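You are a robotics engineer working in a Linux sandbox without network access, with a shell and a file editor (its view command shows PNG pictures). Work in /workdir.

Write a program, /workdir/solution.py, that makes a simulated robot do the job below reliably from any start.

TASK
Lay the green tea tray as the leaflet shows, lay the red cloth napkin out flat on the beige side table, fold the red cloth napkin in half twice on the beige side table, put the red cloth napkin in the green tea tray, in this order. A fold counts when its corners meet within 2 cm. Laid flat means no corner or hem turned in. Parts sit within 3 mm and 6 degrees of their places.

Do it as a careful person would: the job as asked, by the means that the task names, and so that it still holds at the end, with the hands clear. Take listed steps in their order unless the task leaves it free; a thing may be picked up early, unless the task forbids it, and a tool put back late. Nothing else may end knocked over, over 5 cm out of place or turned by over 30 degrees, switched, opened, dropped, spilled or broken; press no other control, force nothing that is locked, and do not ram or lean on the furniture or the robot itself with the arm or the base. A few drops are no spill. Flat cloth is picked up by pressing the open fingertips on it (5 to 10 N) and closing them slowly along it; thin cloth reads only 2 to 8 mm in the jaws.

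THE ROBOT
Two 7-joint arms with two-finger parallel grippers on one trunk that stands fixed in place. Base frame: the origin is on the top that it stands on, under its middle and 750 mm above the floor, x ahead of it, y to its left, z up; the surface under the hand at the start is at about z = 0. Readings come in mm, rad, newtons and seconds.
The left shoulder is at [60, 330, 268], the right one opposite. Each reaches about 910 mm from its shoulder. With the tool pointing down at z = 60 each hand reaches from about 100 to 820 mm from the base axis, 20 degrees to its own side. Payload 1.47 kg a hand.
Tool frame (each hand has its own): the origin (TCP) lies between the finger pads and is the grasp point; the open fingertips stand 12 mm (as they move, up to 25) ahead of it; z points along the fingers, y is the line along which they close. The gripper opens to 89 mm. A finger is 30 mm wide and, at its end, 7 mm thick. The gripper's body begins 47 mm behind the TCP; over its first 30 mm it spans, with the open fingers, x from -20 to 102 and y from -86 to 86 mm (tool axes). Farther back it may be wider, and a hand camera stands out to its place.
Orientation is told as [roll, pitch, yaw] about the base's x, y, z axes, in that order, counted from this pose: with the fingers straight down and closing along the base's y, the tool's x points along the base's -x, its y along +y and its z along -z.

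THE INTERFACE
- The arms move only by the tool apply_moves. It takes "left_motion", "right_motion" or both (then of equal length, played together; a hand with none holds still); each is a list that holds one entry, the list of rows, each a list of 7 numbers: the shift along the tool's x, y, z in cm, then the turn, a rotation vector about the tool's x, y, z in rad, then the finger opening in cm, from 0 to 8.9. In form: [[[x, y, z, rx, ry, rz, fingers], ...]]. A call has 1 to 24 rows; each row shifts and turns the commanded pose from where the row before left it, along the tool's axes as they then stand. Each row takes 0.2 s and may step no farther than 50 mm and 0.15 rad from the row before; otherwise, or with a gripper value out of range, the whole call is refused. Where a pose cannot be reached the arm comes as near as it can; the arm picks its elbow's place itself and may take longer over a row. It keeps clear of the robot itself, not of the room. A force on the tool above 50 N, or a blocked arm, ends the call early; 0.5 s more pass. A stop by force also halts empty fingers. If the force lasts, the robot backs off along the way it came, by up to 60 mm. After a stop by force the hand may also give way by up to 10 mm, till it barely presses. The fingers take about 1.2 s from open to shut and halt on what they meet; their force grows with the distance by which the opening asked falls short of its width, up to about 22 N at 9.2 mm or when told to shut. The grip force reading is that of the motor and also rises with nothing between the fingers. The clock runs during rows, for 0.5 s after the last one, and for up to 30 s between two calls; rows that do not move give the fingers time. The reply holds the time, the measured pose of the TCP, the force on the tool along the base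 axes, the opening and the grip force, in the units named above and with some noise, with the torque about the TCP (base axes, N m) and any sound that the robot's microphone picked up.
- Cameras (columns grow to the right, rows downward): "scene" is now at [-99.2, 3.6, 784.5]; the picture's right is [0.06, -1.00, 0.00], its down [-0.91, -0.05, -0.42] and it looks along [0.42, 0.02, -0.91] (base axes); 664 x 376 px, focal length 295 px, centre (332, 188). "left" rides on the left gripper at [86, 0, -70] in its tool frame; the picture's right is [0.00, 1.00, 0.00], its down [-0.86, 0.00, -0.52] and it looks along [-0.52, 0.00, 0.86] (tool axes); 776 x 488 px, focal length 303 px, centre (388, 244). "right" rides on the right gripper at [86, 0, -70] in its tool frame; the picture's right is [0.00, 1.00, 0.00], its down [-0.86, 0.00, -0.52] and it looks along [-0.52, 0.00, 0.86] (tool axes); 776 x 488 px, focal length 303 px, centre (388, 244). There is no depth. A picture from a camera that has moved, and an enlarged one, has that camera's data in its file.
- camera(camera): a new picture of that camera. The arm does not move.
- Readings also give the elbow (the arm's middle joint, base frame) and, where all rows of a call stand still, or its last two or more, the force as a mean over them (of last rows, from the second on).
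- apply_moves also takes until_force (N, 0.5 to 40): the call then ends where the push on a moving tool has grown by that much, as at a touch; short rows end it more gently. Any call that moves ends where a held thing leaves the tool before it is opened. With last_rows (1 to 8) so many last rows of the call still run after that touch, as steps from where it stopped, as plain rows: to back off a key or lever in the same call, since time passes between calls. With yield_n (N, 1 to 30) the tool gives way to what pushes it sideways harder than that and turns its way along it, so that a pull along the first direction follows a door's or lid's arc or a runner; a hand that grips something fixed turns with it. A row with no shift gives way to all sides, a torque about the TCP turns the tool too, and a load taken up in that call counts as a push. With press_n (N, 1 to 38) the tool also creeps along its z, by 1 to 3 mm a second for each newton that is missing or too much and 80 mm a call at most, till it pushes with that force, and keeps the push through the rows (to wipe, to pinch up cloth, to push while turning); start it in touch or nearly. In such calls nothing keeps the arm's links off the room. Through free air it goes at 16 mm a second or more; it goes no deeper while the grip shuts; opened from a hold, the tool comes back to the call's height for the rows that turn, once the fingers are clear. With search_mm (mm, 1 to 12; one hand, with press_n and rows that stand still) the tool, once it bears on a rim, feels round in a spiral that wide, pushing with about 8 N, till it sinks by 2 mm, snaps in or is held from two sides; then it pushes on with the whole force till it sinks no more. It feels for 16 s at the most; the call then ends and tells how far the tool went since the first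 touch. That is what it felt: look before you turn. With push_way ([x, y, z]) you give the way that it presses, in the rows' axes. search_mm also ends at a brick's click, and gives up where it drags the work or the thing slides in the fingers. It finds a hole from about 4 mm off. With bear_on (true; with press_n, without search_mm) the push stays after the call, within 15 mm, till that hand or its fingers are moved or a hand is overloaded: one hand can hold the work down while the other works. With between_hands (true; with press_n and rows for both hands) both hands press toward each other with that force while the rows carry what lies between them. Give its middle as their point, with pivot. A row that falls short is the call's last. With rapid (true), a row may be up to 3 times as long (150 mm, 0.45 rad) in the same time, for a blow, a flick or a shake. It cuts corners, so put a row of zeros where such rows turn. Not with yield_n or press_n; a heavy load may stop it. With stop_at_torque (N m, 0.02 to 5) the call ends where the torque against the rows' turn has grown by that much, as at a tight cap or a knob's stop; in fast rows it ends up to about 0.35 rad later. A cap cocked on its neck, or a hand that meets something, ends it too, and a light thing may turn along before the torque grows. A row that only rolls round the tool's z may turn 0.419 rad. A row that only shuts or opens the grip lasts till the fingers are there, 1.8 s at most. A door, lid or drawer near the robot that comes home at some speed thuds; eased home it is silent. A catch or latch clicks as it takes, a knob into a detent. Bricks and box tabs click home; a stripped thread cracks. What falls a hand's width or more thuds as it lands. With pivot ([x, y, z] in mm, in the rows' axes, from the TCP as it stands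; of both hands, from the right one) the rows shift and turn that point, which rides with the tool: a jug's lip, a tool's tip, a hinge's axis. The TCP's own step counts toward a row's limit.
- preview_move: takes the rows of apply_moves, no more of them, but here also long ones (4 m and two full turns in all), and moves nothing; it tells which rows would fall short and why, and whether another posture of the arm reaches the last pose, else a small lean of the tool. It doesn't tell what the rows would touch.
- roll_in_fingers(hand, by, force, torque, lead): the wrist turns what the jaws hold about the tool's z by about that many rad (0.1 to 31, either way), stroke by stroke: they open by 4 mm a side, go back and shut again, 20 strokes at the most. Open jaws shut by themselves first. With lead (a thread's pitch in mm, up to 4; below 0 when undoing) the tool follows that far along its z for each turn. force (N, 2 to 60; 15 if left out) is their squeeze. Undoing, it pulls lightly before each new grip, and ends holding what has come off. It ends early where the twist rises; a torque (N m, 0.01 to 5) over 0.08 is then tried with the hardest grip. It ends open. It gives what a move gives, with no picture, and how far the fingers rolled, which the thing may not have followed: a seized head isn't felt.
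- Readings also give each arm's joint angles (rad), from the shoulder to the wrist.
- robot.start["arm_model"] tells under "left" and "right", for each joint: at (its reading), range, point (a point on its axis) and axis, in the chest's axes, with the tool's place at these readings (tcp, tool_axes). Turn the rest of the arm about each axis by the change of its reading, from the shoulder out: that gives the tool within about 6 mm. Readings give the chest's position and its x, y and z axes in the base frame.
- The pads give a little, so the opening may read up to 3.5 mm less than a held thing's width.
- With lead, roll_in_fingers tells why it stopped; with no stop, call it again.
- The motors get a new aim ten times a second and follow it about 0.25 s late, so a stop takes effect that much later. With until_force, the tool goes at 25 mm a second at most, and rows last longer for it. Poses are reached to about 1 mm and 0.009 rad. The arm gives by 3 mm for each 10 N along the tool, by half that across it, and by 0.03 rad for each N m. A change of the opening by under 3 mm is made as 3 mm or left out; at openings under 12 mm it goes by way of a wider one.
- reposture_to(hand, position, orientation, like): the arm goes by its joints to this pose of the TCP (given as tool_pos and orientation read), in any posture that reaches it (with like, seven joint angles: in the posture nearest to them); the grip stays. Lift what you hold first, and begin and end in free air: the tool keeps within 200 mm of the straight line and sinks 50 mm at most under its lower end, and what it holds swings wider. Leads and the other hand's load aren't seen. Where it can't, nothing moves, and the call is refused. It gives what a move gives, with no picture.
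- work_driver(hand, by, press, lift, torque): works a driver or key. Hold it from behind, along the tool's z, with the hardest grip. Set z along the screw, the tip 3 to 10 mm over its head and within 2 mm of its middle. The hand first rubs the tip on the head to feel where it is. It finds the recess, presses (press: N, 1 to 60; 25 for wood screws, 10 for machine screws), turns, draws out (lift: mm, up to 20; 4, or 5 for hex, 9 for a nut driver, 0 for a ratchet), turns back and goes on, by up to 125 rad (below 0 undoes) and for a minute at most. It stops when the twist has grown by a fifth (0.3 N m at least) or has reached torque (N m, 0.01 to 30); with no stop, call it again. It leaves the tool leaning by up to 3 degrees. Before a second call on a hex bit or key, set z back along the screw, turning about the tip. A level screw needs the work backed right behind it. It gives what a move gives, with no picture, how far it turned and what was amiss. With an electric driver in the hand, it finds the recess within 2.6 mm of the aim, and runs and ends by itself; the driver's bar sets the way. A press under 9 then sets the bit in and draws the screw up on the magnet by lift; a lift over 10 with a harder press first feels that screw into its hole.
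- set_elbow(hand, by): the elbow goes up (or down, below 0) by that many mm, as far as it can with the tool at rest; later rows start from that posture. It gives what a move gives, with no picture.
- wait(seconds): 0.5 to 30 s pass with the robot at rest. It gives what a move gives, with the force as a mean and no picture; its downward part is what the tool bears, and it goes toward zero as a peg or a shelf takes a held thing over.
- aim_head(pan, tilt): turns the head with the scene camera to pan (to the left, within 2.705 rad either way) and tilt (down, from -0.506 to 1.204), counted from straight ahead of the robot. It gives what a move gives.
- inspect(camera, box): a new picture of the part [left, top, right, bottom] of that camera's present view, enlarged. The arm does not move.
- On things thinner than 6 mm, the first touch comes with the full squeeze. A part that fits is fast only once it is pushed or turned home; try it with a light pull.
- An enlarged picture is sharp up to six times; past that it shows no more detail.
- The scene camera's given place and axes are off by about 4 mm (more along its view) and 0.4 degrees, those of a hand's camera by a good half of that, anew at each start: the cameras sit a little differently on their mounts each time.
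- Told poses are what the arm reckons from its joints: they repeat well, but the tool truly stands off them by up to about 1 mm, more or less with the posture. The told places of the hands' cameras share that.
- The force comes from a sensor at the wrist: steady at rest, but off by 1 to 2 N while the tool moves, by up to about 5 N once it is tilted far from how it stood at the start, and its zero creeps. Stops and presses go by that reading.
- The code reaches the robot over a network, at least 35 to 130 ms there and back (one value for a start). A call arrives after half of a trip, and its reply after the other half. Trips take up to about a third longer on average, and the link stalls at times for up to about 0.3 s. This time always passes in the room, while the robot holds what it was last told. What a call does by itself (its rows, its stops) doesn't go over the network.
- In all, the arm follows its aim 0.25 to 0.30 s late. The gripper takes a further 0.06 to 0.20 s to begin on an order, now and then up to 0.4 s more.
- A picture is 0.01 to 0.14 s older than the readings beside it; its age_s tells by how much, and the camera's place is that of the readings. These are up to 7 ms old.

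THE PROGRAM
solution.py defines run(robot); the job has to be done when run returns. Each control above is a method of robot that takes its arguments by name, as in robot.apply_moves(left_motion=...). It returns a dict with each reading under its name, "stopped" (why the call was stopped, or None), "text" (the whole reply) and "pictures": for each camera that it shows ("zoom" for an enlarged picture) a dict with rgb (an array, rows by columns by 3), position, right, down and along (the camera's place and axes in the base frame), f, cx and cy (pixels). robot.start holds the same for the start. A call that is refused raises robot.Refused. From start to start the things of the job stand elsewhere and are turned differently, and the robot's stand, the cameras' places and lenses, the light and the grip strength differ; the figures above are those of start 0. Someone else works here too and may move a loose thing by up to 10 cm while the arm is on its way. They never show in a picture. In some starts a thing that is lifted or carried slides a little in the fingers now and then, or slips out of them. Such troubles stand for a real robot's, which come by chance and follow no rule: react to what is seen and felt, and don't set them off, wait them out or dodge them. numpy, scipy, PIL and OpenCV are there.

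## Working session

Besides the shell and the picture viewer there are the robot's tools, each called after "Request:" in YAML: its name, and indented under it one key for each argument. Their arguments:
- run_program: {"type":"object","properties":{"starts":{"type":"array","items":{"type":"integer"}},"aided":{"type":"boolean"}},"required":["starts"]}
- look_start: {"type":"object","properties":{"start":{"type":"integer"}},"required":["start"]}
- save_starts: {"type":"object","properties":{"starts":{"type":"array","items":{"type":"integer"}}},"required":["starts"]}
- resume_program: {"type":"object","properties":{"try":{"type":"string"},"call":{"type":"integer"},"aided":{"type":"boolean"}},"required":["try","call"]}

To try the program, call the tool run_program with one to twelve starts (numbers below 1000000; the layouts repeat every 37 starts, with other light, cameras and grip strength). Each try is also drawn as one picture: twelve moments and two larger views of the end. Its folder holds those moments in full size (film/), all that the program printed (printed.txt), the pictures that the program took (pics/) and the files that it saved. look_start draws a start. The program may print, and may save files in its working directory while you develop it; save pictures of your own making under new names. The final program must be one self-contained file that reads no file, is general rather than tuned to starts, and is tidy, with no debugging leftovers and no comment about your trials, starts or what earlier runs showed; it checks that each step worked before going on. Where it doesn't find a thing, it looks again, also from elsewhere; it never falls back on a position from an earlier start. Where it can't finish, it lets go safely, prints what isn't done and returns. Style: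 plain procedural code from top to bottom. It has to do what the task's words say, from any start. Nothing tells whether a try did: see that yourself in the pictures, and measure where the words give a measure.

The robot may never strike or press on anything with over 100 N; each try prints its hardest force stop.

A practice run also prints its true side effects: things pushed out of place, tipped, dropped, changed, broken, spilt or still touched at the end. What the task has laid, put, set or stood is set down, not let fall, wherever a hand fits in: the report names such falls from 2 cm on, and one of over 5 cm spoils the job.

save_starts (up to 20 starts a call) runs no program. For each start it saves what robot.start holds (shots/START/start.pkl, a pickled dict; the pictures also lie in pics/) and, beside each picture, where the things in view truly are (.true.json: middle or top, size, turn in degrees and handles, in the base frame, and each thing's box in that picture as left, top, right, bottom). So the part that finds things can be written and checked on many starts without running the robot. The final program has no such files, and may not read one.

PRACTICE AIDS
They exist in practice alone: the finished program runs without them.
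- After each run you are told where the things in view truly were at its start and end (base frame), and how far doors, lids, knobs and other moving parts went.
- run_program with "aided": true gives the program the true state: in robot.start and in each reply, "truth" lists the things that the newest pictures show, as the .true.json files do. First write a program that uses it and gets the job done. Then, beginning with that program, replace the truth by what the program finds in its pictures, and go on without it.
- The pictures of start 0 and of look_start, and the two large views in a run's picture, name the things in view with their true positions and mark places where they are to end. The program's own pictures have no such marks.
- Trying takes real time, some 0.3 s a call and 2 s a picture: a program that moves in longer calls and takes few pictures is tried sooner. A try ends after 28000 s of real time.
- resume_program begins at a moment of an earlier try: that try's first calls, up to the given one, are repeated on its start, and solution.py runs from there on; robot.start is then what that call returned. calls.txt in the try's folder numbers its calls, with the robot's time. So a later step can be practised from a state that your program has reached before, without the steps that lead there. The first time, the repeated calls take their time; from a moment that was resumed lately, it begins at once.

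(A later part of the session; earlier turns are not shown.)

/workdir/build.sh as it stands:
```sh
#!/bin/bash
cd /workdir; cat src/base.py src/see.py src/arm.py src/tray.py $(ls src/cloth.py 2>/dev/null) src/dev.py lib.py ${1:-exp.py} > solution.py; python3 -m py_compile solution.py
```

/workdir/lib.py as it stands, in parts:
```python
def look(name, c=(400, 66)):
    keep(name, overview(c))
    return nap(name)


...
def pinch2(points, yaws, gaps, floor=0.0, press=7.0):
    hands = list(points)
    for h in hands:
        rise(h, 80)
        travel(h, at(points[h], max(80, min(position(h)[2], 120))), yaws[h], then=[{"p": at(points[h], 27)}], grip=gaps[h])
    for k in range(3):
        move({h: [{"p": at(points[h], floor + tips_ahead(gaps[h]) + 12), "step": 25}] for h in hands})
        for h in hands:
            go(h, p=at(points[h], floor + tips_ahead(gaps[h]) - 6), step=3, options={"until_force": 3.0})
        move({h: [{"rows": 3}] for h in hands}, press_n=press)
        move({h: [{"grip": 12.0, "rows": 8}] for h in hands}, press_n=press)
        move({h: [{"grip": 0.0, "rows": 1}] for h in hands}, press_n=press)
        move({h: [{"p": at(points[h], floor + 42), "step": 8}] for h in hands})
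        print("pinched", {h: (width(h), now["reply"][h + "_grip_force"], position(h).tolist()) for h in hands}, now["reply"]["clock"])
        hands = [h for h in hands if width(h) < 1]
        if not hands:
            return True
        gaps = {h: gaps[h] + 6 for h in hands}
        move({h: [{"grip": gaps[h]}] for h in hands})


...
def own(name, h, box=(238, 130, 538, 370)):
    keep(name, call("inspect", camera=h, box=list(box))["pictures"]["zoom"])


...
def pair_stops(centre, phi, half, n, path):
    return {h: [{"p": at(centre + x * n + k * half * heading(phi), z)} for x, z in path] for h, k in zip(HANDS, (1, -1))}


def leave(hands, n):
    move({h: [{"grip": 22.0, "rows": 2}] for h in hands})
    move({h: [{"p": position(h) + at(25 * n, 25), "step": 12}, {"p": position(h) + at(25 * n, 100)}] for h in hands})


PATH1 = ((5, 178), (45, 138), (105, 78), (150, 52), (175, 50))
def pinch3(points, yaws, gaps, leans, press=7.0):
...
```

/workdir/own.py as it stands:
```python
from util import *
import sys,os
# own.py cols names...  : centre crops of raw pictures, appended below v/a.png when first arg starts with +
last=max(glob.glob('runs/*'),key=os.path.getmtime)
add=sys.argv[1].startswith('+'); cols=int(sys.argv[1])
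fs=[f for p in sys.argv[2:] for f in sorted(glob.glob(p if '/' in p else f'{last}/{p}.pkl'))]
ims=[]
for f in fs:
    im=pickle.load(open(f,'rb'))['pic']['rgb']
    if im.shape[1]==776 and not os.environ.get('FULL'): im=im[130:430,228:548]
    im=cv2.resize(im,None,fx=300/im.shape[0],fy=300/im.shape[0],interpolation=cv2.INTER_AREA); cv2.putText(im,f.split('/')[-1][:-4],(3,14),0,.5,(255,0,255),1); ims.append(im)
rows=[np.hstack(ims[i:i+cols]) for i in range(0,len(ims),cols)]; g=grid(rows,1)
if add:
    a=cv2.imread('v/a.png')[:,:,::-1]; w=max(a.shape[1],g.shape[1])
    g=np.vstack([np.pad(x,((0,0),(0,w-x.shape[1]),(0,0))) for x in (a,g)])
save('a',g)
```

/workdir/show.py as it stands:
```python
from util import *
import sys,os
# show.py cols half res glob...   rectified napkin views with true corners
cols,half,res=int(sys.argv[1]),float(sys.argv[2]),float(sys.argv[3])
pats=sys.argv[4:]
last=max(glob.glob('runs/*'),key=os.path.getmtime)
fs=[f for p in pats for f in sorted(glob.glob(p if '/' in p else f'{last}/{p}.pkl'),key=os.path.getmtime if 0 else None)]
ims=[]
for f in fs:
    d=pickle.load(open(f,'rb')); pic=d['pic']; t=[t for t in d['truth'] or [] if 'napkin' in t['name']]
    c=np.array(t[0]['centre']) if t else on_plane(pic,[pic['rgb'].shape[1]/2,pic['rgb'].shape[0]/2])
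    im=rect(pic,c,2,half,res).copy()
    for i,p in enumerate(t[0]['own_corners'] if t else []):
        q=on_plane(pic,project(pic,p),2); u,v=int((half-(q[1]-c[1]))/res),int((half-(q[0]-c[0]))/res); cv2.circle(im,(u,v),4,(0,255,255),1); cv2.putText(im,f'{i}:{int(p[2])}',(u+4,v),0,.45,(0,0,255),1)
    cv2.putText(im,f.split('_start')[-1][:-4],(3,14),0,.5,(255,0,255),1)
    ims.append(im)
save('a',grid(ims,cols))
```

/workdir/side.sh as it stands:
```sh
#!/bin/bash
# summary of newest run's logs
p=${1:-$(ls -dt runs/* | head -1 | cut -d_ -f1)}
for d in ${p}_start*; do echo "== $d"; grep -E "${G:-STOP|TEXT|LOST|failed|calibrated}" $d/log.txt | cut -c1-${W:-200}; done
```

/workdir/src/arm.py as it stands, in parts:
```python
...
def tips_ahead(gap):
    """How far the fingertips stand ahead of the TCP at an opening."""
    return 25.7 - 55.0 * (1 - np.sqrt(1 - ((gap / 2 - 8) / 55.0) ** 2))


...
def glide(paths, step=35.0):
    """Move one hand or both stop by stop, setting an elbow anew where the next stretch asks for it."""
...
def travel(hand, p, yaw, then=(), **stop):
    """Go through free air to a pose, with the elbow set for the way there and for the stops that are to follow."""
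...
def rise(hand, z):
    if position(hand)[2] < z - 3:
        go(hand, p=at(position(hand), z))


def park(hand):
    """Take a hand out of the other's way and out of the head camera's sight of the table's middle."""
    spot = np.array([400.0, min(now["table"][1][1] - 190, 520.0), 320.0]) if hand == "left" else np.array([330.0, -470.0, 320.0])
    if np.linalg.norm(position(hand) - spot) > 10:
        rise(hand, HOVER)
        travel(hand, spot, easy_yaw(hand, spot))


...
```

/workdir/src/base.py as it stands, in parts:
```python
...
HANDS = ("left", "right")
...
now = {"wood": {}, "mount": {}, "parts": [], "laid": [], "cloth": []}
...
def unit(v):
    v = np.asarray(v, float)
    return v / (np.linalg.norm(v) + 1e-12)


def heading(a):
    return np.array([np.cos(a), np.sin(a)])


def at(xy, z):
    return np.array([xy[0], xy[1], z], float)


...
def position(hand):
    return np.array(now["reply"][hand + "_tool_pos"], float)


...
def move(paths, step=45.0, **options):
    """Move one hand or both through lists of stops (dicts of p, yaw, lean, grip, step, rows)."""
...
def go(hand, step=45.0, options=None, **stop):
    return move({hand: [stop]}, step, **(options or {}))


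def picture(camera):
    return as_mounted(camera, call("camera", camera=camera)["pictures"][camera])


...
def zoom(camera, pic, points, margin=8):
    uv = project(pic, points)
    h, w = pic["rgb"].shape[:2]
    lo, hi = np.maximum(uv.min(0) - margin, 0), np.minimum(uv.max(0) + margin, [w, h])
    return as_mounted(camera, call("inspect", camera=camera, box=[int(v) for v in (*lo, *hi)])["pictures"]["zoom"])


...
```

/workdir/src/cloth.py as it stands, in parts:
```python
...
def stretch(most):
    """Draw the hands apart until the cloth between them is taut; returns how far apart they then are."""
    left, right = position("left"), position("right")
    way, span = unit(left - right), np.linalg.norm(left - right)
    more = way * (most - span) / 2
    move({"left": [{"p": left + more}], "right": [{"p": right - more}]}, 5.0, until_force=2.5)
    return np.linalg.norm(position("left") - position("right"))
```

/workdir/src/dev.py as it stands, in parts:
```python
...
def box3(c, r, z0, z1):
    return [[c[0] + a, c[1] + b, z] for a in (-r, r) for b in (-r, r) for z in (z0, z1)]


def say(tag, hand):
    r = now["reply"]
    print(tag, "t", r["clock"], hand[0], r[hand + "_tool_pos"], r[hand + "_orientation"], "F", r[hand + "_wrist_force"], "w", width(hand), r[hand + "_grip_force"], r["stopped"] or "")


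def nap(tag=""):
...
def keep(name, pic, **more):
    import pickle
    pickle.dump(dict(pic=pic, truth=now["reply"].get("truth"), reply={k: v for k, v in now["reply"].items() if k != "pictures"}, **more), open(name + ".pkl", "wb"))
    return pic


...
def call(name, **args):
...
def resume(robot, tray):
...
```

Request:
resume_program:
  try: "runs/034_start2"
  call: 421
  aided: true

```text
start 2: the program ran to its end; ended at 923 s after 136 calls; force stops 0; side effects: none; picture: runs/037_start2/film.png
truly, at the start (base frame, mm): wooden cup holder middle [394.0, 416.0, 8.0], turned -95.0 degrees; white tea beaker middle [663.0, 183.0, 38.0], turned -81.0 degrees; wooden cup holder middle [434.0, 253.0, 8.0], turned -144.0 degrees; white tea beaker middle [650.0, 344.0, 38.0], turned 70.0 degrees; brass sugar pot middle [401.0, 145.0, 24.0], turned -94.0 degrees; sugar pot lid middle [567.0, 171.0, 15.0], turned -111.0 degrees; red cloth napkin middle [244.0, 211.0, 25.0], its own corners [[282.0, 228.0, 1.0], [317.0, 132.0, 1.0], [291.0, 229.0, 40.0], [139.0, 255.0, 2.0]], 19% lying open; beige side table top [347.0, -104.0, 0.0], turned -90.0 degrees; tea tray top [372.0, -434.0, 4.0], turned -90.0 degrees; green tea tray middle [372.0, -434.0, 10.0], turned -90.0 degrees
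truly, at the end (base frame, mm): wooden cup holder middle [479.0, -356.0, 12.0], turned -35.0 degrees; white tea beaker middle [481.0, -513.0, 47.0], turned 13.0 degrees; wooden cup holder middle [480.0, -513.0, 12.0], turned -64.0 degrees; white tea beaker middle [480.0, -355.0, 47.0], turned 142.0 degrees; brass sugar pot middle [480.0, -434.0, 28.0], turned 172.0 degrees; sugar pot lid middle [480.0, -434.0, 60.0], turned 156.0 degrees; red cloth napkin middle [444.0, 72.0, 3.0], its own corners [[306.0, -22.0, 2.0], [581.0, 6.0, 13.0], [605.0, 15.0, 1.0], [305.0, -10.0, 3.0]], 48% lying open; beige side table top [347.0, -104.0, 0.0], turned -90.0 degrees; tea tray top [373.0, -434.0, 4.0], turned -90.0 degrees; green tea tray middle [373.0, -434.0, 10.0], turned -90.0 degrees; tea tray leaflet middle [649.0, -489.0, 133.0], turned -91.0 degrees
(50, 0, 7, 8, 38) w 2.3 3.3 top/low [315.0, 312.0] [273.0, 296.0] [295.0, 308.0]
(50, 0, 7, 24, 38) w 1.9 22.8 top/low [295.0, 308.0] [274.0, 302.0] [295.0, 309.0]
(50, 0, 7, 1, 38) w 2.3 3.4 top/low [295.0, 309.0] [270.0, 302.0] [294.0, 310.0]
(50, 0, 2, 8, 38) w 1.9 22.7 top/low [294.0, 310.0] [275.0, 304.0] [288.0, 309.0]
(50, 0, 20, 8, 38) w 2.7 23.0 top/low [288.0, 309.0] [253.0, 279.0] [275.0, 296.0]
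(50, 0, 7, 12, 60) w 3.4 4.0 top/low [275.0, 296.0] [211.0, 243.0] [274.0, 300.0]
(75, 0, 7, 8, 38) w 1.9 6.9 top/low [274.0, 300.0] [259.0, 295.0] [265.0, 299.0]
(100, 0, 7, 8, 38) w 2.3 2.7 top/low [265.0, 299.0] [263.0, 299.0] [268.0, 303.0]
(25, 0, 7, 8, 38) w 3.4 4.5 top/low [268.0, 303.0] [246.0, 271.0] [276.0, 301.0]
(75, 5, 7, 8, 38) w 12.2 20.0 top/low [276.0, 301.0] [254.0, 280.0] [276.0, 301.0]
b2 nap [[306, -22, 2], [581, 6, 13], [605, 15, 1], [305, -10, 3]] top 19.0 open 0.48 {}
922.9
```

```bash
cd /workdir && python3 - <<'E'
s=open('exp.py').read()
import re
s=re.sub(r'in \(\(50, 0, 7, 8, 38\).*\):', 'in ((20, 0, 20, 8, 40), (20, 100, 7, 12, 60), (20, -100, 20, 12, 60), (75, 55, 30, 8, 40), (75, -55, 14, 12, 60), (20, 55, 14, 8, 48)):', s)
open('exp.py','w').write(s)
E
./build.sh
```

```text
(no output)
```

Request:
resume_program:
  try: "runs/034_start2"
  call: 421
  aided: true

```text
start 2: the program ran to its end; ended at 922 s after 84 calls; force stops 0; side effects: none; picture: runs/038_start2/film.png
truly, at the start (base frame, mm): wooden cup holder middle [394.0, 416.0, 8.0], turned -95.0 degrees; white tea beaker middle [663.0, 183.0, 38.0], turned -81.0 degrees; wooden cup holder middle [434.0, 253.0, 8.0], turned -144.0 degrees; white tea beaker middle [650.0, 344.0, 38.0], turned 70.0 degrees; brass sugar pot middle [401.0, 145.0, 24.0], turned -94.0 degrees; sugar pot lid middle [567.0, 171.0, 15.0], turned -111.0 degrees; red cloth napkin middle [244.0, 211.0, 25.0], its own corners [[282.0, 228.0, 1.0], [317.0, 132.0, 1.0], [291.0, 229.0, 40.0], [139.0, 255.0, 2.0]], 19% lying open; beige side table top [347.0, -104.0, 0.0], turned -90.0 degrees; tea tray top [372.0, -434.0, 4.0], turned -90.0 degrees; green tea tray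 middle [372.0, -434.0, 10.0], turned -90.0 degrees
truly, at the end (base frame, mm): wooden cup holder middle [479.0, -356.0, 12.0], turned -35.0 degrees; white tea beaker middle [481.0, -513.0, 47.0], turned 13.0 degrees; wooden cup holder middle [480.0, -513.0, 12.0], turned -64.0 degrees; white tea beaker middle [480.0, -355.0, 47.0], turned 142.0 degrees; brass sugar pot middle [480.0, -434.0, 28.0], turned 172.0 degrees; sugar pot lid middle [480.0, -434.0, 60.0], turned 156.0 degrees; red cloth napkin middle [447.0, 68.0, 4.0], its own corners [[320.0, -42.0, 1.0], [594.0, 20.0, 9.0], [616.0, 37.0, 1.0], [321.0, -29.0, 1.0]], 48% lying open; beige side table top [347.0, -104.0, 0.0], turned -90.0 degrees; tea tray top [373.0, -434.0, 4.0], turned -90.0 degrees; green tea tray middle [373.0, -434.0, 10.0], turned -90.0 degrees; tea tray leaflet middle [649.0, -489.0, 133.0], turned -91.0 degrees
(20, 0, 20, 8, 40) w 3.0 5.2 top/low [315.0, 312.0] [270.0, 295.0] [291.0, 307.0]
(20, 100, 7, 12, 60) w 12.9 19.0 top/low [291.0, 307.0] [256.0, 272.0] [279.0, 292.0]
(20, -100, 20, 12, 60) w 91.2 4.6 top/low [279.0, 292.0] [272.0, 261.0] [274.0, 256.0]
(75, 55, 30, 8, 40) w 1.9 22.9 top/low [274.0, 256.0] [252.0, 267.0] [267.0, 281.0]
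(75, -55, 14, 12, 60) w 4.2 5.3 top/low [267.0, 281.0] [242.0, 260.0] [283.0, 297.0]
(20, 55, 14, 8, 48) w 8.4 20.0 top/low [283.0, 297.0] [260.0, 288.0] [279.0, 301.0]
b2 nap [[320, -42, 1], [594, 20, 9], [616, 37, 1], [321, -29, 1]] top 22.0 open 0.48 {}
921.6
```

```bash
cd /workdir
cat > exp.py <<'E'

def run(robot):
    resume(robot, (372, -434))
    call("aim_head", pan=0.1, tilt=1.0)
    a, b = np.array([421.0, 148.0]), np.array([439.0, -3.0])
    u = unit(a - b)
    phi = np.arctan2(u[1], u[0])
    n = heading(phi - np.pi / 2)
    pts = {"left": a - 6 * u - 3 * n, "right": b + 6 * u - 3 * n}
    pinch3(pts, {"left": phi - np.pi, "right": phi}, {"left": 58.0, "right": 58.0}, {"left": -0.13 * n, "right": 0.13 * n})
    nap("pinched")
    half = np.linalg.norm(pts["left"] - pts["right"]) / 2
    c = (pts["left"] + pts["right"]) / 2
    for k, stop in enumerate(((0, 60), (0, 125), (-20, 190), (25, 135), (85, 78), (155, 50))):
        glide(pair_stops(c, phi, half, n, [stop]), 20)
        keep(f"b_hang{k}", picture("right"))
        nap("hang")
    leave(HANDS, n)
    move({h: [{"p": position(h) + at(k * 80 * u, 0)}] for h, k in zip(HANDS, (1, -1))})
    look("b2", (500, 70))
    print(now["reply"]["clock"])
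E
./build.sh
```

```text
(no output)
```

Request:
resume_program:
  try: "runs/034_start2"
  call: 421
  aided: true

```text
start 2: the program ran to its end; ended at 754 s after 29 calls; force stops 0; side effects: none; picture: runs/039_start2/film.png
truly, at the start (base frame, mm): wooden cup holder middle [394.0, 416.0, 8.0], turned -95.0 degrees; white tea beaker middle [663.0, 183.0, 38.0], turned -81.0 degrees; wooden cup holder middle [434.0, 253.0, 8.0], turned -144.0 degrees; white tea beaker middle [650.0, 344.0, 38.0], turned 70.0 degrees; brass sugar pot middle [401.0, 145.0, 24.0], turned -94.0 degrees; sugar pot lid middle [567.0, 171.0, 15.0], turned -111.0 degrees; red cloth napkin middle [244.0, 211.0, 25.0], its own corners [[282.0, 228.0, 1.0], [317.0, 132.0, 1.0], [291.0, 229.0, 40.0], [139.0, 255.0, 2.0]], 19% lying open; beige side table top [347.0, -104.0, 0.0], turned -90.0 degrees; tea tray top [372.0, -434.0, 4.0], turned -90.0 degrees; green tea tray middle [372.0, -434.0, 10.0], turned -90.0 degrees
truly, at the end (base frame, mm): wooden cup holder middle [479.0, -356.0, 12.0], turned -35.0 degrees; white tea beaker middle [481.0, -513.0, 47.0], turned 13.0 degrees; wooden cup holder middle [480.0, -513.0, 12.0], turned -64.0 degrees; white tea beaker middle [480.0, -355.0, 47.0], turned 142.0 degrees; brass sugar pot middle [480.0, -434.0, 28.0], turned 172.0 degrees; sugar pot lid middle [480.0, -434.0, 60.0], turned 156.0 degrees; red cloth napkin middle [516.0, 91.0, 8.0], its own corners [[464.0, -10.0, 1.0], [478.0, 36.0, 9.0], [469.0, 56.0, 1.0], [407.0, 60.0, 2.0]], 30% lying open; beige side table top [347.0, -104.0, 0.0], turned -90.0 degrees; tea tray top [373.0, -434.0, 4.0], turned -90.0 degrees; green tea tray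 middle [373.0, -434.0, 10.0], turned -90.0 degrees; tea tray leaflet middle [649.0, -489.0, 133.0], turned -91.0 degrees
pinched {'left': (2.7, 11.1, [416.2, 142.3, 36.9]), 'right': (12.5, 19.7, [434.4, 1.4, 38.9])} 734.0
pinched nap [[307, -25, 1], [574, 27, 15], [589, 36, 1], [307, -19, 1]] top 36.0 open 0.44 {}
hang nap [[317, -26, 1], [569, 28, 16], [586, 37, 1], [307, -18, 5]] top 58.0 open 0.43 {}
hang nap [[370, -22, 1], [518, 22, 15], [534, 29, 1], [357, -7, 3]] top 122.0 open 0.29 {}
hang nap [[415, -13, 35], [434, 10, 28], [446, 59, 1], [377, 45, 1]] top 186.0 open 0.1 {}
hang nap [[420, -20, 1], [458, 28, 4], [450, 62, 1], [366, 54, 7]] top 131.0 open 0.16 {}
hang nap [[413, -23, 1], [458, 30, 4], [451, 59, 7], [366, 53, 5]] top 74.0 open 0.24 {}
hang nap [[464, -10, 1], [479, 36, 9], [469, 56, 1], [408, 60, 3]] top 46.0 open 0.28 {}
b2 nap [[464, -10, 1], [478, 36, 9], [469, 56, 1], [407, 60, 2]] top 32.0 open 0.3 {}
753.9
```

```bash
cd /workdir && python3 show.py 1 130 1 b2 && python3 own.py +6 'b_hang*'; ./side.sh
```

```text
== runs/039_start2grep: runs/039_start2/log.txt: No such file or directory
```

View /workdir/v/a.png

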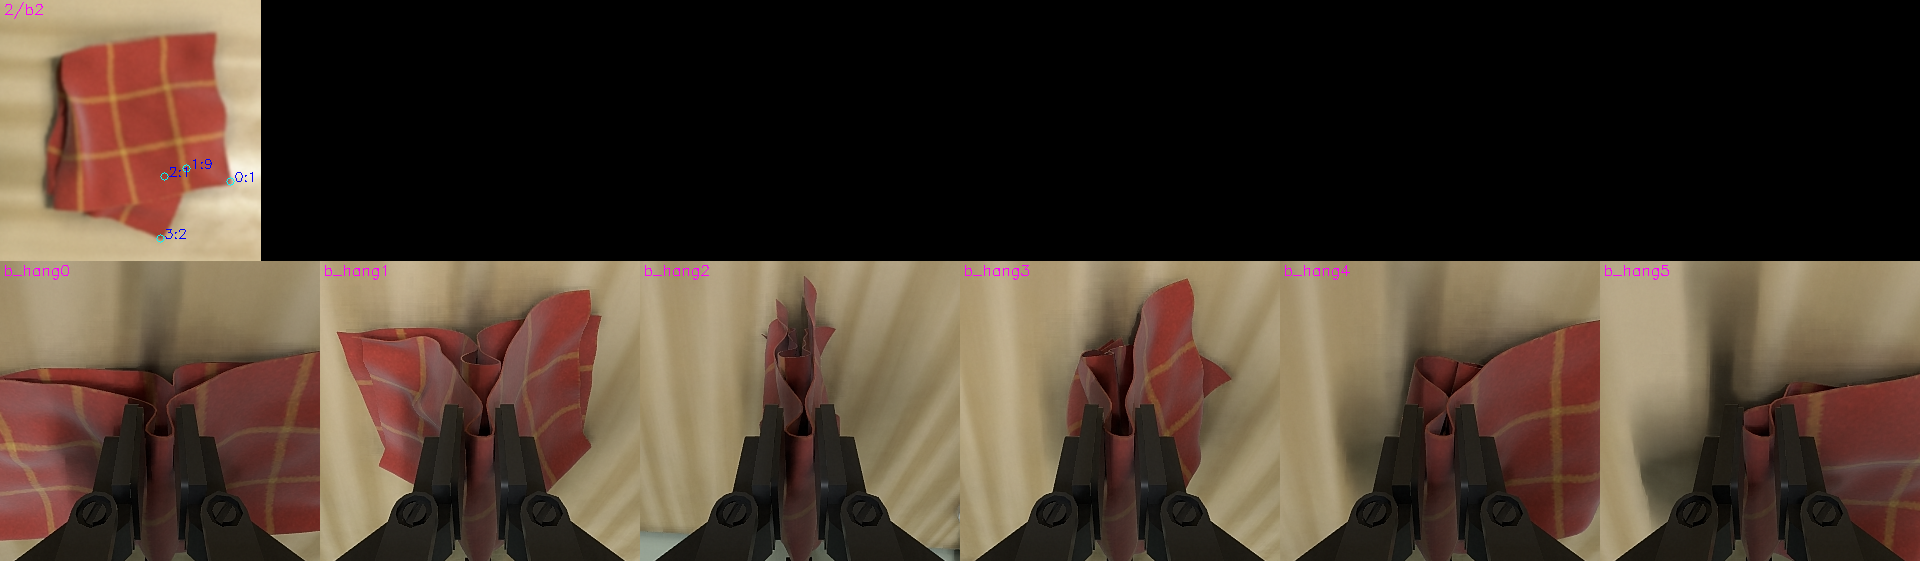

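```bash
cd /workdir
cat > exp.py <<'E'

def run(robot):
    resume(robot, (372, -434))
    call("aim_head", pan=0.1, tilt=1.0)
    a, b = np.array([421.0, 148.0]), np.array([439.0, -3.0])
    u = unit(a - b)
    phi = np.arctan2(u[1], u[0])
    n = heading(phi - np.pi / 2)
    pts = {"left": a - 6 * u, "right": b + 10 * u}
    pinch3(pts, {"left": phi - np.pi, "right": phi}, {"left": 42.0, "right": 42.0}, {"left": -0.15 * n, "right": 0.15 * n})
    nap("pinched")
    half = np.linalg.norm(pts["left"] - pts["right"]) / 2
    c = (pts["left"] + pts["right"]) / 2
    def see(k):
        keep(f"b_hang{k}", picture("right"))
        nap(f"hang{k}")
    glide(pair_stops(c, phi, half, n, [(0, 100)]), 15)
    see(0)
    go("right", grip=30.0, rows=2)
    see(1)
    go("right", p=at(pts["right"], 60), step=10)
    see(2)
    go("right", grip=0.0, rows=3)
    say("regrip", "right")
    go("right", p=at(pts["right"], 100), step=10)
    see(3)
    for k, stop in enumerate(((-20, 190), (25, 135), (85, 78), (155, 50))):
        glide(pair_stops(c, phi, half, n, [stop]), 20)
        see(4 + k)
    leave(HANDS, n)
    move({h: [{"p": position(h) + at(k * 80 * u, 0)}] for h, k in zip(HANDS, (1, -1))})
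    look("b2", (500, 70))
    print(now["reply"]["clock"])
E
./build.sh
```

```text
(no output)
```

Request:
resume_program:
  try: "runs/034_start2"
  call: 421
  aided: true

```text
start 2: the program ran to its end; ended at 762 s after 34 calls; force stops 0; side effects: none; picture: runs/040_start2/film.png
truly, at the start (base frame, mm): wooden cup holder middle [394.0, 416.0, 8.0], turned -95.0 degrees; white tea beaker middle [663.0, 183.0, 38.0], turned -81.0 degrees; wooden cup holder middle [434.0, 253.0, 8.0], turned -144.0 degrees; white tea beaker middle [650.0, 344.0, 38.0], turned 70.0 degrees; brass sugar pot middle [401.0, 145.0, 24.0], turned -94.0 degrees; sugar pot lid middle [567.0, 171.0, 15.0], turned -111.0 degrees; red cloth napkin middle [244.0, 211.0, 25.0], its own corners [[282.0, 228.0, 1.0], [317.0, 132.0, 1.0], [291.0, 229.0, 40.0], [139.0, 255.0, 2.0]], 19% lying open; beige side table top [347.0, -104.0, 0.0], turned -90.0 degrees; tea tray top [372.0, -434.0, 4.0], turned -90.0 degrees; green tea tray middle [372.0, -434.0, 10.0], turned -90.0 degrees
truly, at the end (base frame, mm): wooden cup holder middle [479.0, -356.0, 12.0], turned -35.0 degrees; white tea beaker middle [481.0, -513.0, 47.0], turned 13.0 degrees; wooden cup holder middle [480.0, -513.0, 12.0], turned -64.0 degrees; white tea beaker middle [480.0, -355.0, 47.0], turned 142.0 degrees; brass sugar pot middle [480.0, -434.0, 28.0], turned 172.0 degrees; sugar pot lid middle [480.0, -434.0, 60.0], turned 156.0 degrees; red cloth napkin middle [509.0, 105.0, 12.0], its own corners [[419.0, 54.0, 1.0], [486.0, 52.0, 4.0], [481.0, 62.0, 1.0], [424.0, 68.0, 4.0]], 21% lying open; beige side table top [347.0, -104.0, 0.0], turned -90.0 degrees; tea tray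 top [373.0, -434.0, 4.0], turned -90.0 degrees; green tea tray middle [373.0, -434.0, 10.0], turned -90.0 degrees; tea tray leaflet middle [649.0, -489.0, 133.0], turned -91.0 degrees
pinched {'left': (3.0, 6.9, [420.9, 141.9, 37.9]), 'right': (1.9, 22.4, [437.1, 5.5, 37.8])} 736.1
pinched nap [[299, -21, 2], [576, 25, 15], [594, 37, 1], [304, -18, 1]] top 30.0 open 0.46 {}
hang0 nap [[335, -17, 2], [539, 22, 15], [559, 34, 1], [339, -13, 1]] top 93.0 open 0.35 {}
hang1 nap [[347, -13, 2], [534, 22, 15], [555, 34, 1], [348, -8, 1]] top 92.0 open 0.34 {}
hang2 nap [[348, -12, 2], [534, 22, 15], [555, 34, 1], [348, -8, 2]] top 92.0 open 0.34 {}
regrip t 742.9 r [437.3, 6.7, 60.1] [-0.002, -0.154, 1.686] F [0.2, -0.3, 0.3] w 0.0 18.5 
hang3 nap [[348, -12, 2], [534, 22, 15], [555, 34, 1], [348, -8, 1]] top 92.0 open 0.34 {}
hang4 nap [[395, 69, 1], [439, 42, 5], [457, 61, 1], [400, 85, 1]] top 182.0 open 0.11 {}
hang5 nap [[387, 72, 1], [462, 54, 1], [459, 58, 1], [400, 86, 2]] top 127.0 open 0.12 {}
hang6 nap [[388, 74, 1], [461, 56, 1], [459, 58, 1], [401, 86, 1]] top 71.0 open 0.15 {}
hang7 nap [[419, 54, 1], [486, 52, 5], [481, 62, 1], [424, 68, 4]] top 46.0 open 0.2 {}
b2 nap [[419, 54, 1], [486, 52, 4], [481, 62, 1], [424, 68, 4]] top 38.0 open 0.21 {}
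761.7
```

```bash
cd /workdir && python3 show.py 1 120 1 b2 && python3 own.py +4 'b_hang*'; ./side.sh
```

```text
== runs/040_start2grep: runs/040_start2/log.txt: No such file or directory
```

View /workdir/v/a.png

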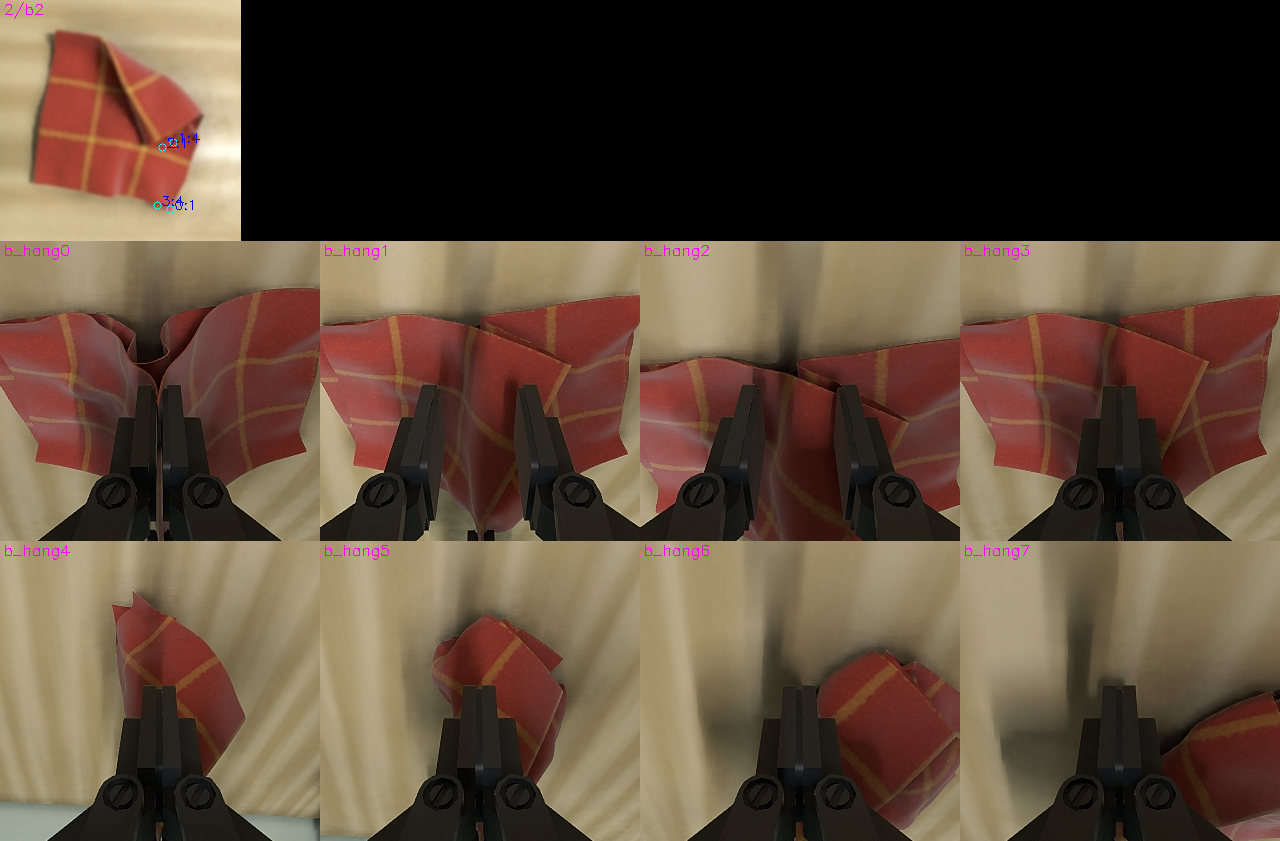

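```bash
cd /workdir
cat > exp.py <<'E'

def run(robot):
    resume(robot, (372, -434))
    call("aim_head", pan=0.1, tilt=1.0)
    a, b = np.array([462.0, 229.0]), np.array([428.0, -76.0])
    u = unit(a - b)
    yaw = np.arctan2(u[1], u[0])
    shift = 8 * heading(yaw - np.pi / 2)
    pts = {"left": a - 12 * u + shift, "right": b + 12 * u + shift}
    pinch2(pts, {"left": yaw - np.pi, "right": yaw - np.pi}, {"left": 36.0, "right": 36.0})
    half = np.linalg.norm(pts["left"] - pts["right"]) / 2
    phi = 0.1
    n = heading(phi + np.pi / 2)
    c0, c1 = (a + b) / 2, np.array([455.0, -40.0])
    stops = {h: [{"p": at(pts[h], 120)}, {"p": at(pts[h], 205)}] for h in HANDS}
    for t in (0.33, 0.67, 1.0):
        for h, k in zip(HANDS, (1, -1)):
            stops[h].append({"p": at(c0 + (c1 - c0) * t + k * half * heading(yaw + (phi - yaw) * t), 205), "turn": (phi - yaw) / 3})
    glide(stops, 25)
    L = stretch(330)
    print(L)
    glide(pair_stops(c1, phi, L / 2 - 3, n, PATH1), 25)
    leave(HANDS, n)
    look("a1", (440, 50))
    keep("a2", zoom("left", picture("left"), box3((440, 40), 100, 0, 5)))
    print(now["reply"]["clock"])
E
./build.sh
```

```text
(no output)
```

Request:
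resume_program:
  try: "runs/022_start2"
  call: 392
  aided: true

```text
start 2: the program ran to its end; ended at 698 s after 29 calls; force stops 0; side effects: none; picture: runs/041_start2/film.png
truly, at the start (base frame, mm): wooden cup holder middle [394.0, 416.0, 8.0], turned -95.0 degrees; white tea beaker middle [663.0, 183.0, 38.0], turned -81.0 degrees; wooden cup holder middle [434.0, 253.0, 8.0], turned -144.0 degrees; white tea beaker middle [650.0, 344.0, 38.0], turned 70.0 degrees; brass sugar pot middle [401.0, 145.0, 24.0], turned -94.0 degrees; sugar pot lid middle [567.0, 171.0, 15.0], turned -111.0 degrees; red cloth napkin middle [244.0, 211.0, 25.0], its own corners [[282.0, 228.0, 1.0], [317.0, 132.0, 1.0], [291.0, 229.0, 40.0], [139.0, 255.0, 2.0]], 19% lying open; beige side table top [347.0, -104.0, 0.0], turned -90.0 degrees; tea tray top [372.0, -434.0, 4.0], turned -90.0 degrees; green tea tray middle [372.0, -434.0, 10.0], turned -90.0 degrees
truly, at the end (base frame, mm): wooden cup holder middle [479.0, -356.0, 12.0], turned -35.0 degrees; white tea beaker middle [481.0, -513.0, 47.0], turned 13.0 degrees; wooden cup holder middle [480.0, -513.0, 12.0], turned -64.0 degrees; white tea beaker middle [480.0, -355.0, 47.0], turned 142.0 degrees; brass sugar pot middle [480.0, -434.0, 28.0], turned 172.0 degrees; sugar pot lid middle [480.0, -434.0, 60.0], turned 156.0 degrees; red cloth napkin middle [525.0, 32.0, 10.0], its own corners [[402.0, -64.0, 2.0], [665.0, 45.0, 32.0], [666.0, 60.0, 42.0], [395.0, -41.0, 1.0]], 33% lying open; beige side table top [347.0, -104.0, 0.0], turned -90.0 degrees; tea tray top [373.0, -434.0, 4.0], turned -90.0 degrees; green tea tray middle [373.0, -434.0, 10.0], turned -90.0 degrees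; tea tray leaflet middle [649.0, -489.0, 133.0], turned -91.0 degrees
pinched {'left': (1.5, 22.4, [466.8, 216.1, 37.5]), 'right': (1.1, 1.8, [436.7, -65.8, 39.4])} 671.4
330.6964922704805
a1 nap [[402, -64, 2], [665, 45, 32], [666, 60, 42], [395, -41, 1]] top 42.0 open 0.33 {}
698.2
```

```bash
cd /workdir && python3 show.py 2 180 0.6 a1 a2 && tail -2 $(ls -dt runs/*|head -1)/calls.txt | cut -c1-100; ./side.sh
```

```text
420 698.4 s camera
421 698.5 s inspect
== runs/041_start2
```

View /workdir/v/a.png

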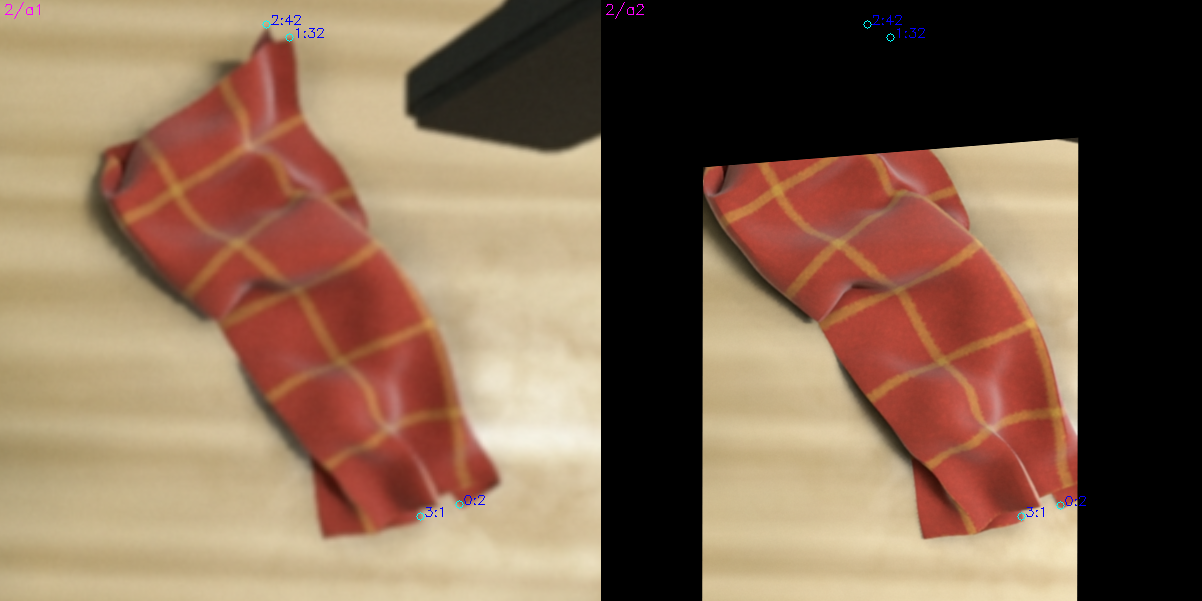

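```bash
cd /workdir && sed -i 's/if width(h) < 1\]/if width(h) < 1.4]/' lib.py && sed -i 's/{"left": 36.0, "right": 36.0}/{"left": 44.0, "right": 44.0}/' exp.py && ./build.sh
```

```text
(no output)
```

Request:
resume_program:
  try: "runs/022_start2"
  call: 392
  aided: true

```text
start 2: the program ran to its end; ended at 699 s after 29 calls; force stops 0; side effects: none; picture: runs/042_start2/film.png
truly, at the start (base frame, mm): wooden cup holder middle [394.0, 416.0, 8.0], turned -95.0 degrees; white tea beaker middle [663.0, 183.0, 38.0], turned -81.0 degrees; wooden cup holder middle [434.0, 253.0, 8.0], turned -144.0 degrees; white tea beaker middle [650.0, 344.0, 38.0], turned 70.0 degrees; brass sugar pot middle [401.0, 145.0, 24.0], turned -94.0 degrees; sugar pot lid middle [567.0, 171.0, 15.0], turned -111.0 degrees; red cloth napkin middle [244.0, 211.0, 25.0], its own corners [[282.0, 228.0, 1.0], [317.0, 132.0, 1.0], [291.0, 229.0, 40.0], [139.0, 255.0, 2.0]], 19% lying open; beige side table top [347.0, -104.0, 0.0], turned -90.0 degrees; tea tray top [372.0, -434.0, 4.0], turned -90.0 degrees; green tea tray middle [372.0, -434.0, 10.0], turned -90.0 degrees
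truly, at the end (base frame, mm): wooden cup holder middle [479.0, -356.0, 12.0], turned -35.0 degrees; white tea beaker middle [481.0, -513.0, 47.0], turned 13.0 degrees; wooden cup holder middle [480.0, -513.0, 12.0], turned -64.0 degrees; white tea beaker middle [480.0, -355.0, 47.0], turned 142.0 degrees; brass sugar pot middle [480.0, -434.0, 28.0], turned 172.0 degrees; sugar pot lid middle [480.0, -434.0, 60.0], turned 156.0 degrees; red cloth napkin middle [447.0, 84.0, 2.0], its own corners [[303.0, -22.0, 1.0], [608.0, 47.0, 13.0], [615.0, 36.0, 1.0], [303.0, -5.0, 4.0]], 50% lying open; beige side table top [347.0, -104.0, 0.0], turned -90.0 degrees; tea tray top [373.0, -434.0, 4.0], turned -90.0 degrees; green tea tray middle [373.0, -434.0, 10.0], turned -90.0 degrees; tea tray leaflet middle [649.0, -489.0, 133.0], turned -91.0 degrees
pinched {'left': (1.9, 22.8, [466.7, 216.6, 37.4]), 'right': (1.5, 23.0, [434.9, -66.4, 38.7])} 671.6
290.7509759226958
a1 nap [[303, -22, 1], [608, 47, 13], [615, 36, 1], [303, -5, 4]] top 21.0 open 0.5 {}
698.3
```

```bash
cd /workdir && python3 show.py 2 180 0.6 a1 a2 && tail -2 $(ls -dt runs/*|head -1)/calls.txt | cut -c1-100; ./side.sh
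```

```text
420 698.5 s camera
421 698.6 s inspect
== runs/042_start2
```

View /workdir/v/a.png

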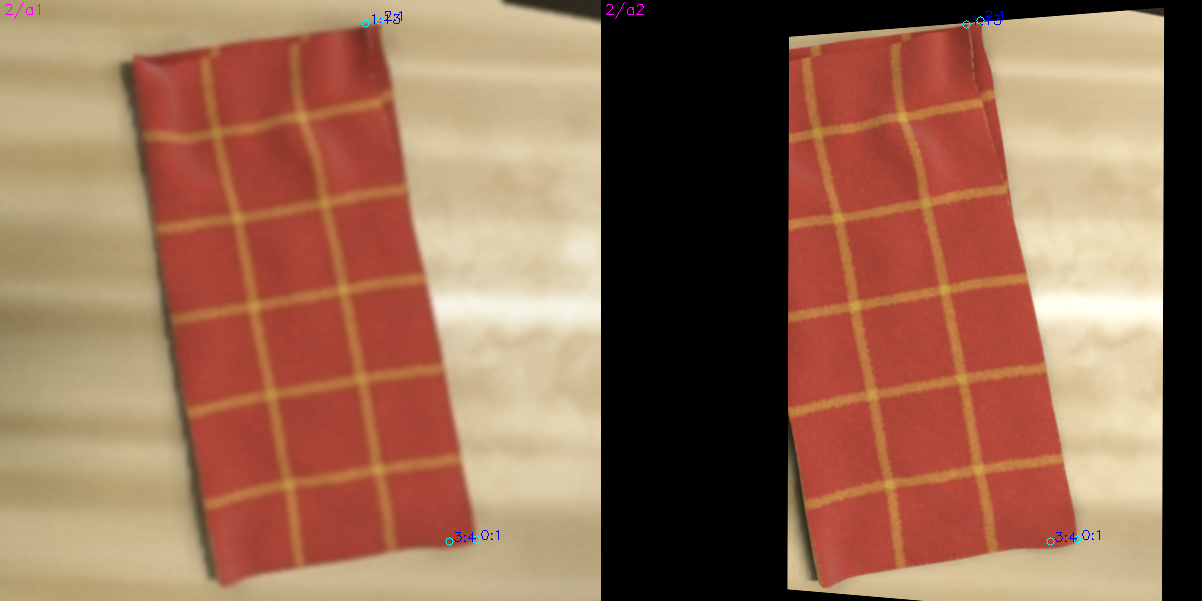

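```bash
cd /workdir && cat > exp.py <<'E'

def film(tag, h, p, yaw, gap, press=7.0, lean=(0, 0)):
    rise(h, 80)
    travel(h, at(p, 80), yaw, grip=float(gap), lean=lean)
    go(h, p=at(p, tips_ahead(gap) + 10), step=25)
    go(h, p=at(p, tips_ahead(gap) - 6), step=3, options={"until_force": 3.0})
    go(h, rows=3, options={"press_n": press})
    for k, g in enumerate((gap, gap * 0.8, gap * 0.6, gap * 0.4, 0.0)):
        if k:
            go(h, grip=float(g), rows=2, options={"press_n": press})
        own(f"{tag}{k}", h, (298, 225, 478, 330))
        say(tag, h)
    go(h, p=position(h) + [0, 0, 15], step=8)
    own(f"{tag}5", h, (298, 225, 478, 330))
    go(h, p=position(h) - [0, 0, 13], step=8)
    go(h, grip=12.0, rows=1, options={"press_n": 7})
    go(h, grip=gap + 0.0, rows=6, options={"press_n": 7})
    go(h, p=at(p, 80), step=15)


def run(robot):
    resume(robot, (372, -434))
    a, b = np.array([462.0, 229.0]), np.array([428.0, -76.0])
    u = unit(a - b)
    yaw = np.arctan2(u[1], u[0])
    n = heading(yaw - np.pi / 2)
    park("left")
    film("f", "right", b + 12 * u + 8 * n, yaw, 44)
    film("g", "right", b + 12 * u - 55 * n, yaw, 44)
E
./build.sh
```

```text
(no output)
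```

Request:
resume_program:
  try: "runs/022_start2"
  call: 392
  aided: true

```text
start 2: the program ran to its end; ended at 694 s after 39 calls; force stops 0; side effects: none; picture: runs/043_start2/film.png
truly, at the start (base frame, mm): wooden cup holder middle [394.0, 416.0, 8.0], turned -95.0 degrees; white tea beaker middle [663.0, 183.0, 38.0], turned -81.0 degrees; wooden cup holder middle [434.0, 253.0, 8.0], turned -144.0 degrees; white tea beaker middle [650.0, 344.0, 38.0], turned 70.0 degrees; brass sugar pot middle [401.0, 145.0, 24.0], turned -94.0 degrees; sugar pot lid middle [567.0, 171.0, 15.0], turned -111.0 degrees; red cloth napkin middle [244.0, 211.0, 25.0], its own corners [[282.0, 228.0, 1.0], [317.0, 132.0, 1.0], [291.0, 229.0, 40.0], [139.0, 255.0, 2.0]], 19% lying open; beige side table top [347.0, -104.0, 0.0], turned -90.0 degrees; tea tray top [372.0, -434.0, 4.0], turned -90.0 degrees; green tea tray middle [372.0, -434.0, 10.0], turned -90.0 degrees
truly, at the end (base frame, mm): wooden cup holder middle [479.0, -356.0, 12.0], turned -35.0 degrees; white tea beaker middle [481.0, -513.0, 47.0], turned 13.0 degrees; wooden cup holder middle [480.0, -513.0, 12.0], turned -64.0 degrees; white tea beaker middle [480.0, -355.0, 47.0], turned 142.0 degrees; brass sugar pot middle [480.0, -434.0, 28.0], turned 172.0 degrees; sugar pot lid middle [480.0, -434.0, 60.0], turned 156.0 degrees; red cloth napkin middle [437.0, 72.0, 3.0], its own corners [[573.0, -95.0, 1.0], [573.0, 213.0, 1.0], [302.0, 238.0, 4.0], [282.0, -68.0, 1.0]], 87% lying open; beige side table top [347.0, -104.0, 0.0], turned -90.0 degrees; tea tray top [373.0, -434.0, 4.0], turned -90.0 degrees; green tea tray middle [373.0, -434.0, 10.0], turned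 -90.0 degrees
f t 653.1 r [437.9, -64.6, 25.1] [-0.004, 0.0, 1.461] F [-0.4, -1.6, 8.2] w 42.9 0.8 
f t 654.6 r [437.9, -64.1, 25.6] [-0.002, -0.002, 1.462] F [-0.8, -0.6, 8.5] w 36.1 0.9 
f t 656.3 r [438.2, -63.9, 26.4] [-0.003, -0.005, 1.466] F [-0.7, 0.0, 7.5] w 25.1 1.8 
f t 657.8 r [438.5, -63.6, 26.6] [-0.005, -0.007, 1.459] F [-0.5, 0.2, 7.4] w 18.2 1.1 
f t 664.1 r [438.8, -64.2, 25.8] [-0.008, -0.005, 1.461] F [0.4, 0.0, 6.9] w 0.0 1.8 
g t 676.0 r [375.1, -57.5, 24.5] [0.003, 0.002, 1.461] F [-0.8, -1.1, 6.6] w 44.8 0.4 
g t 677.7 r [375.7, -56.8, 25.7] [0.0, 0.0, 1.459] F [-0.2, 0.0, 7.2] w 36.1 1.7 
g t 679.2 r [376.3, -56.4, 26.4] [0.002, -0.002, 1.461] F [0.3, -0.1, 7.5] w 26.2 1.2 
g t 680.9 r [376.2, -57.1, 26.3] [0.0, -0.005, 1.461] F [0.4, -0.2, 7.8] w 15.6 1.3 
g t 687.0 r [375.3, -57.2, 26.0] [0.004, -0.002, 1.463] F [-0.9, -0.4, 8.0] w 2.3 4.6
```

```bash
cd /workdir && python3 own.py 3 'f?' 'g?'
```

```text
(no output)
```

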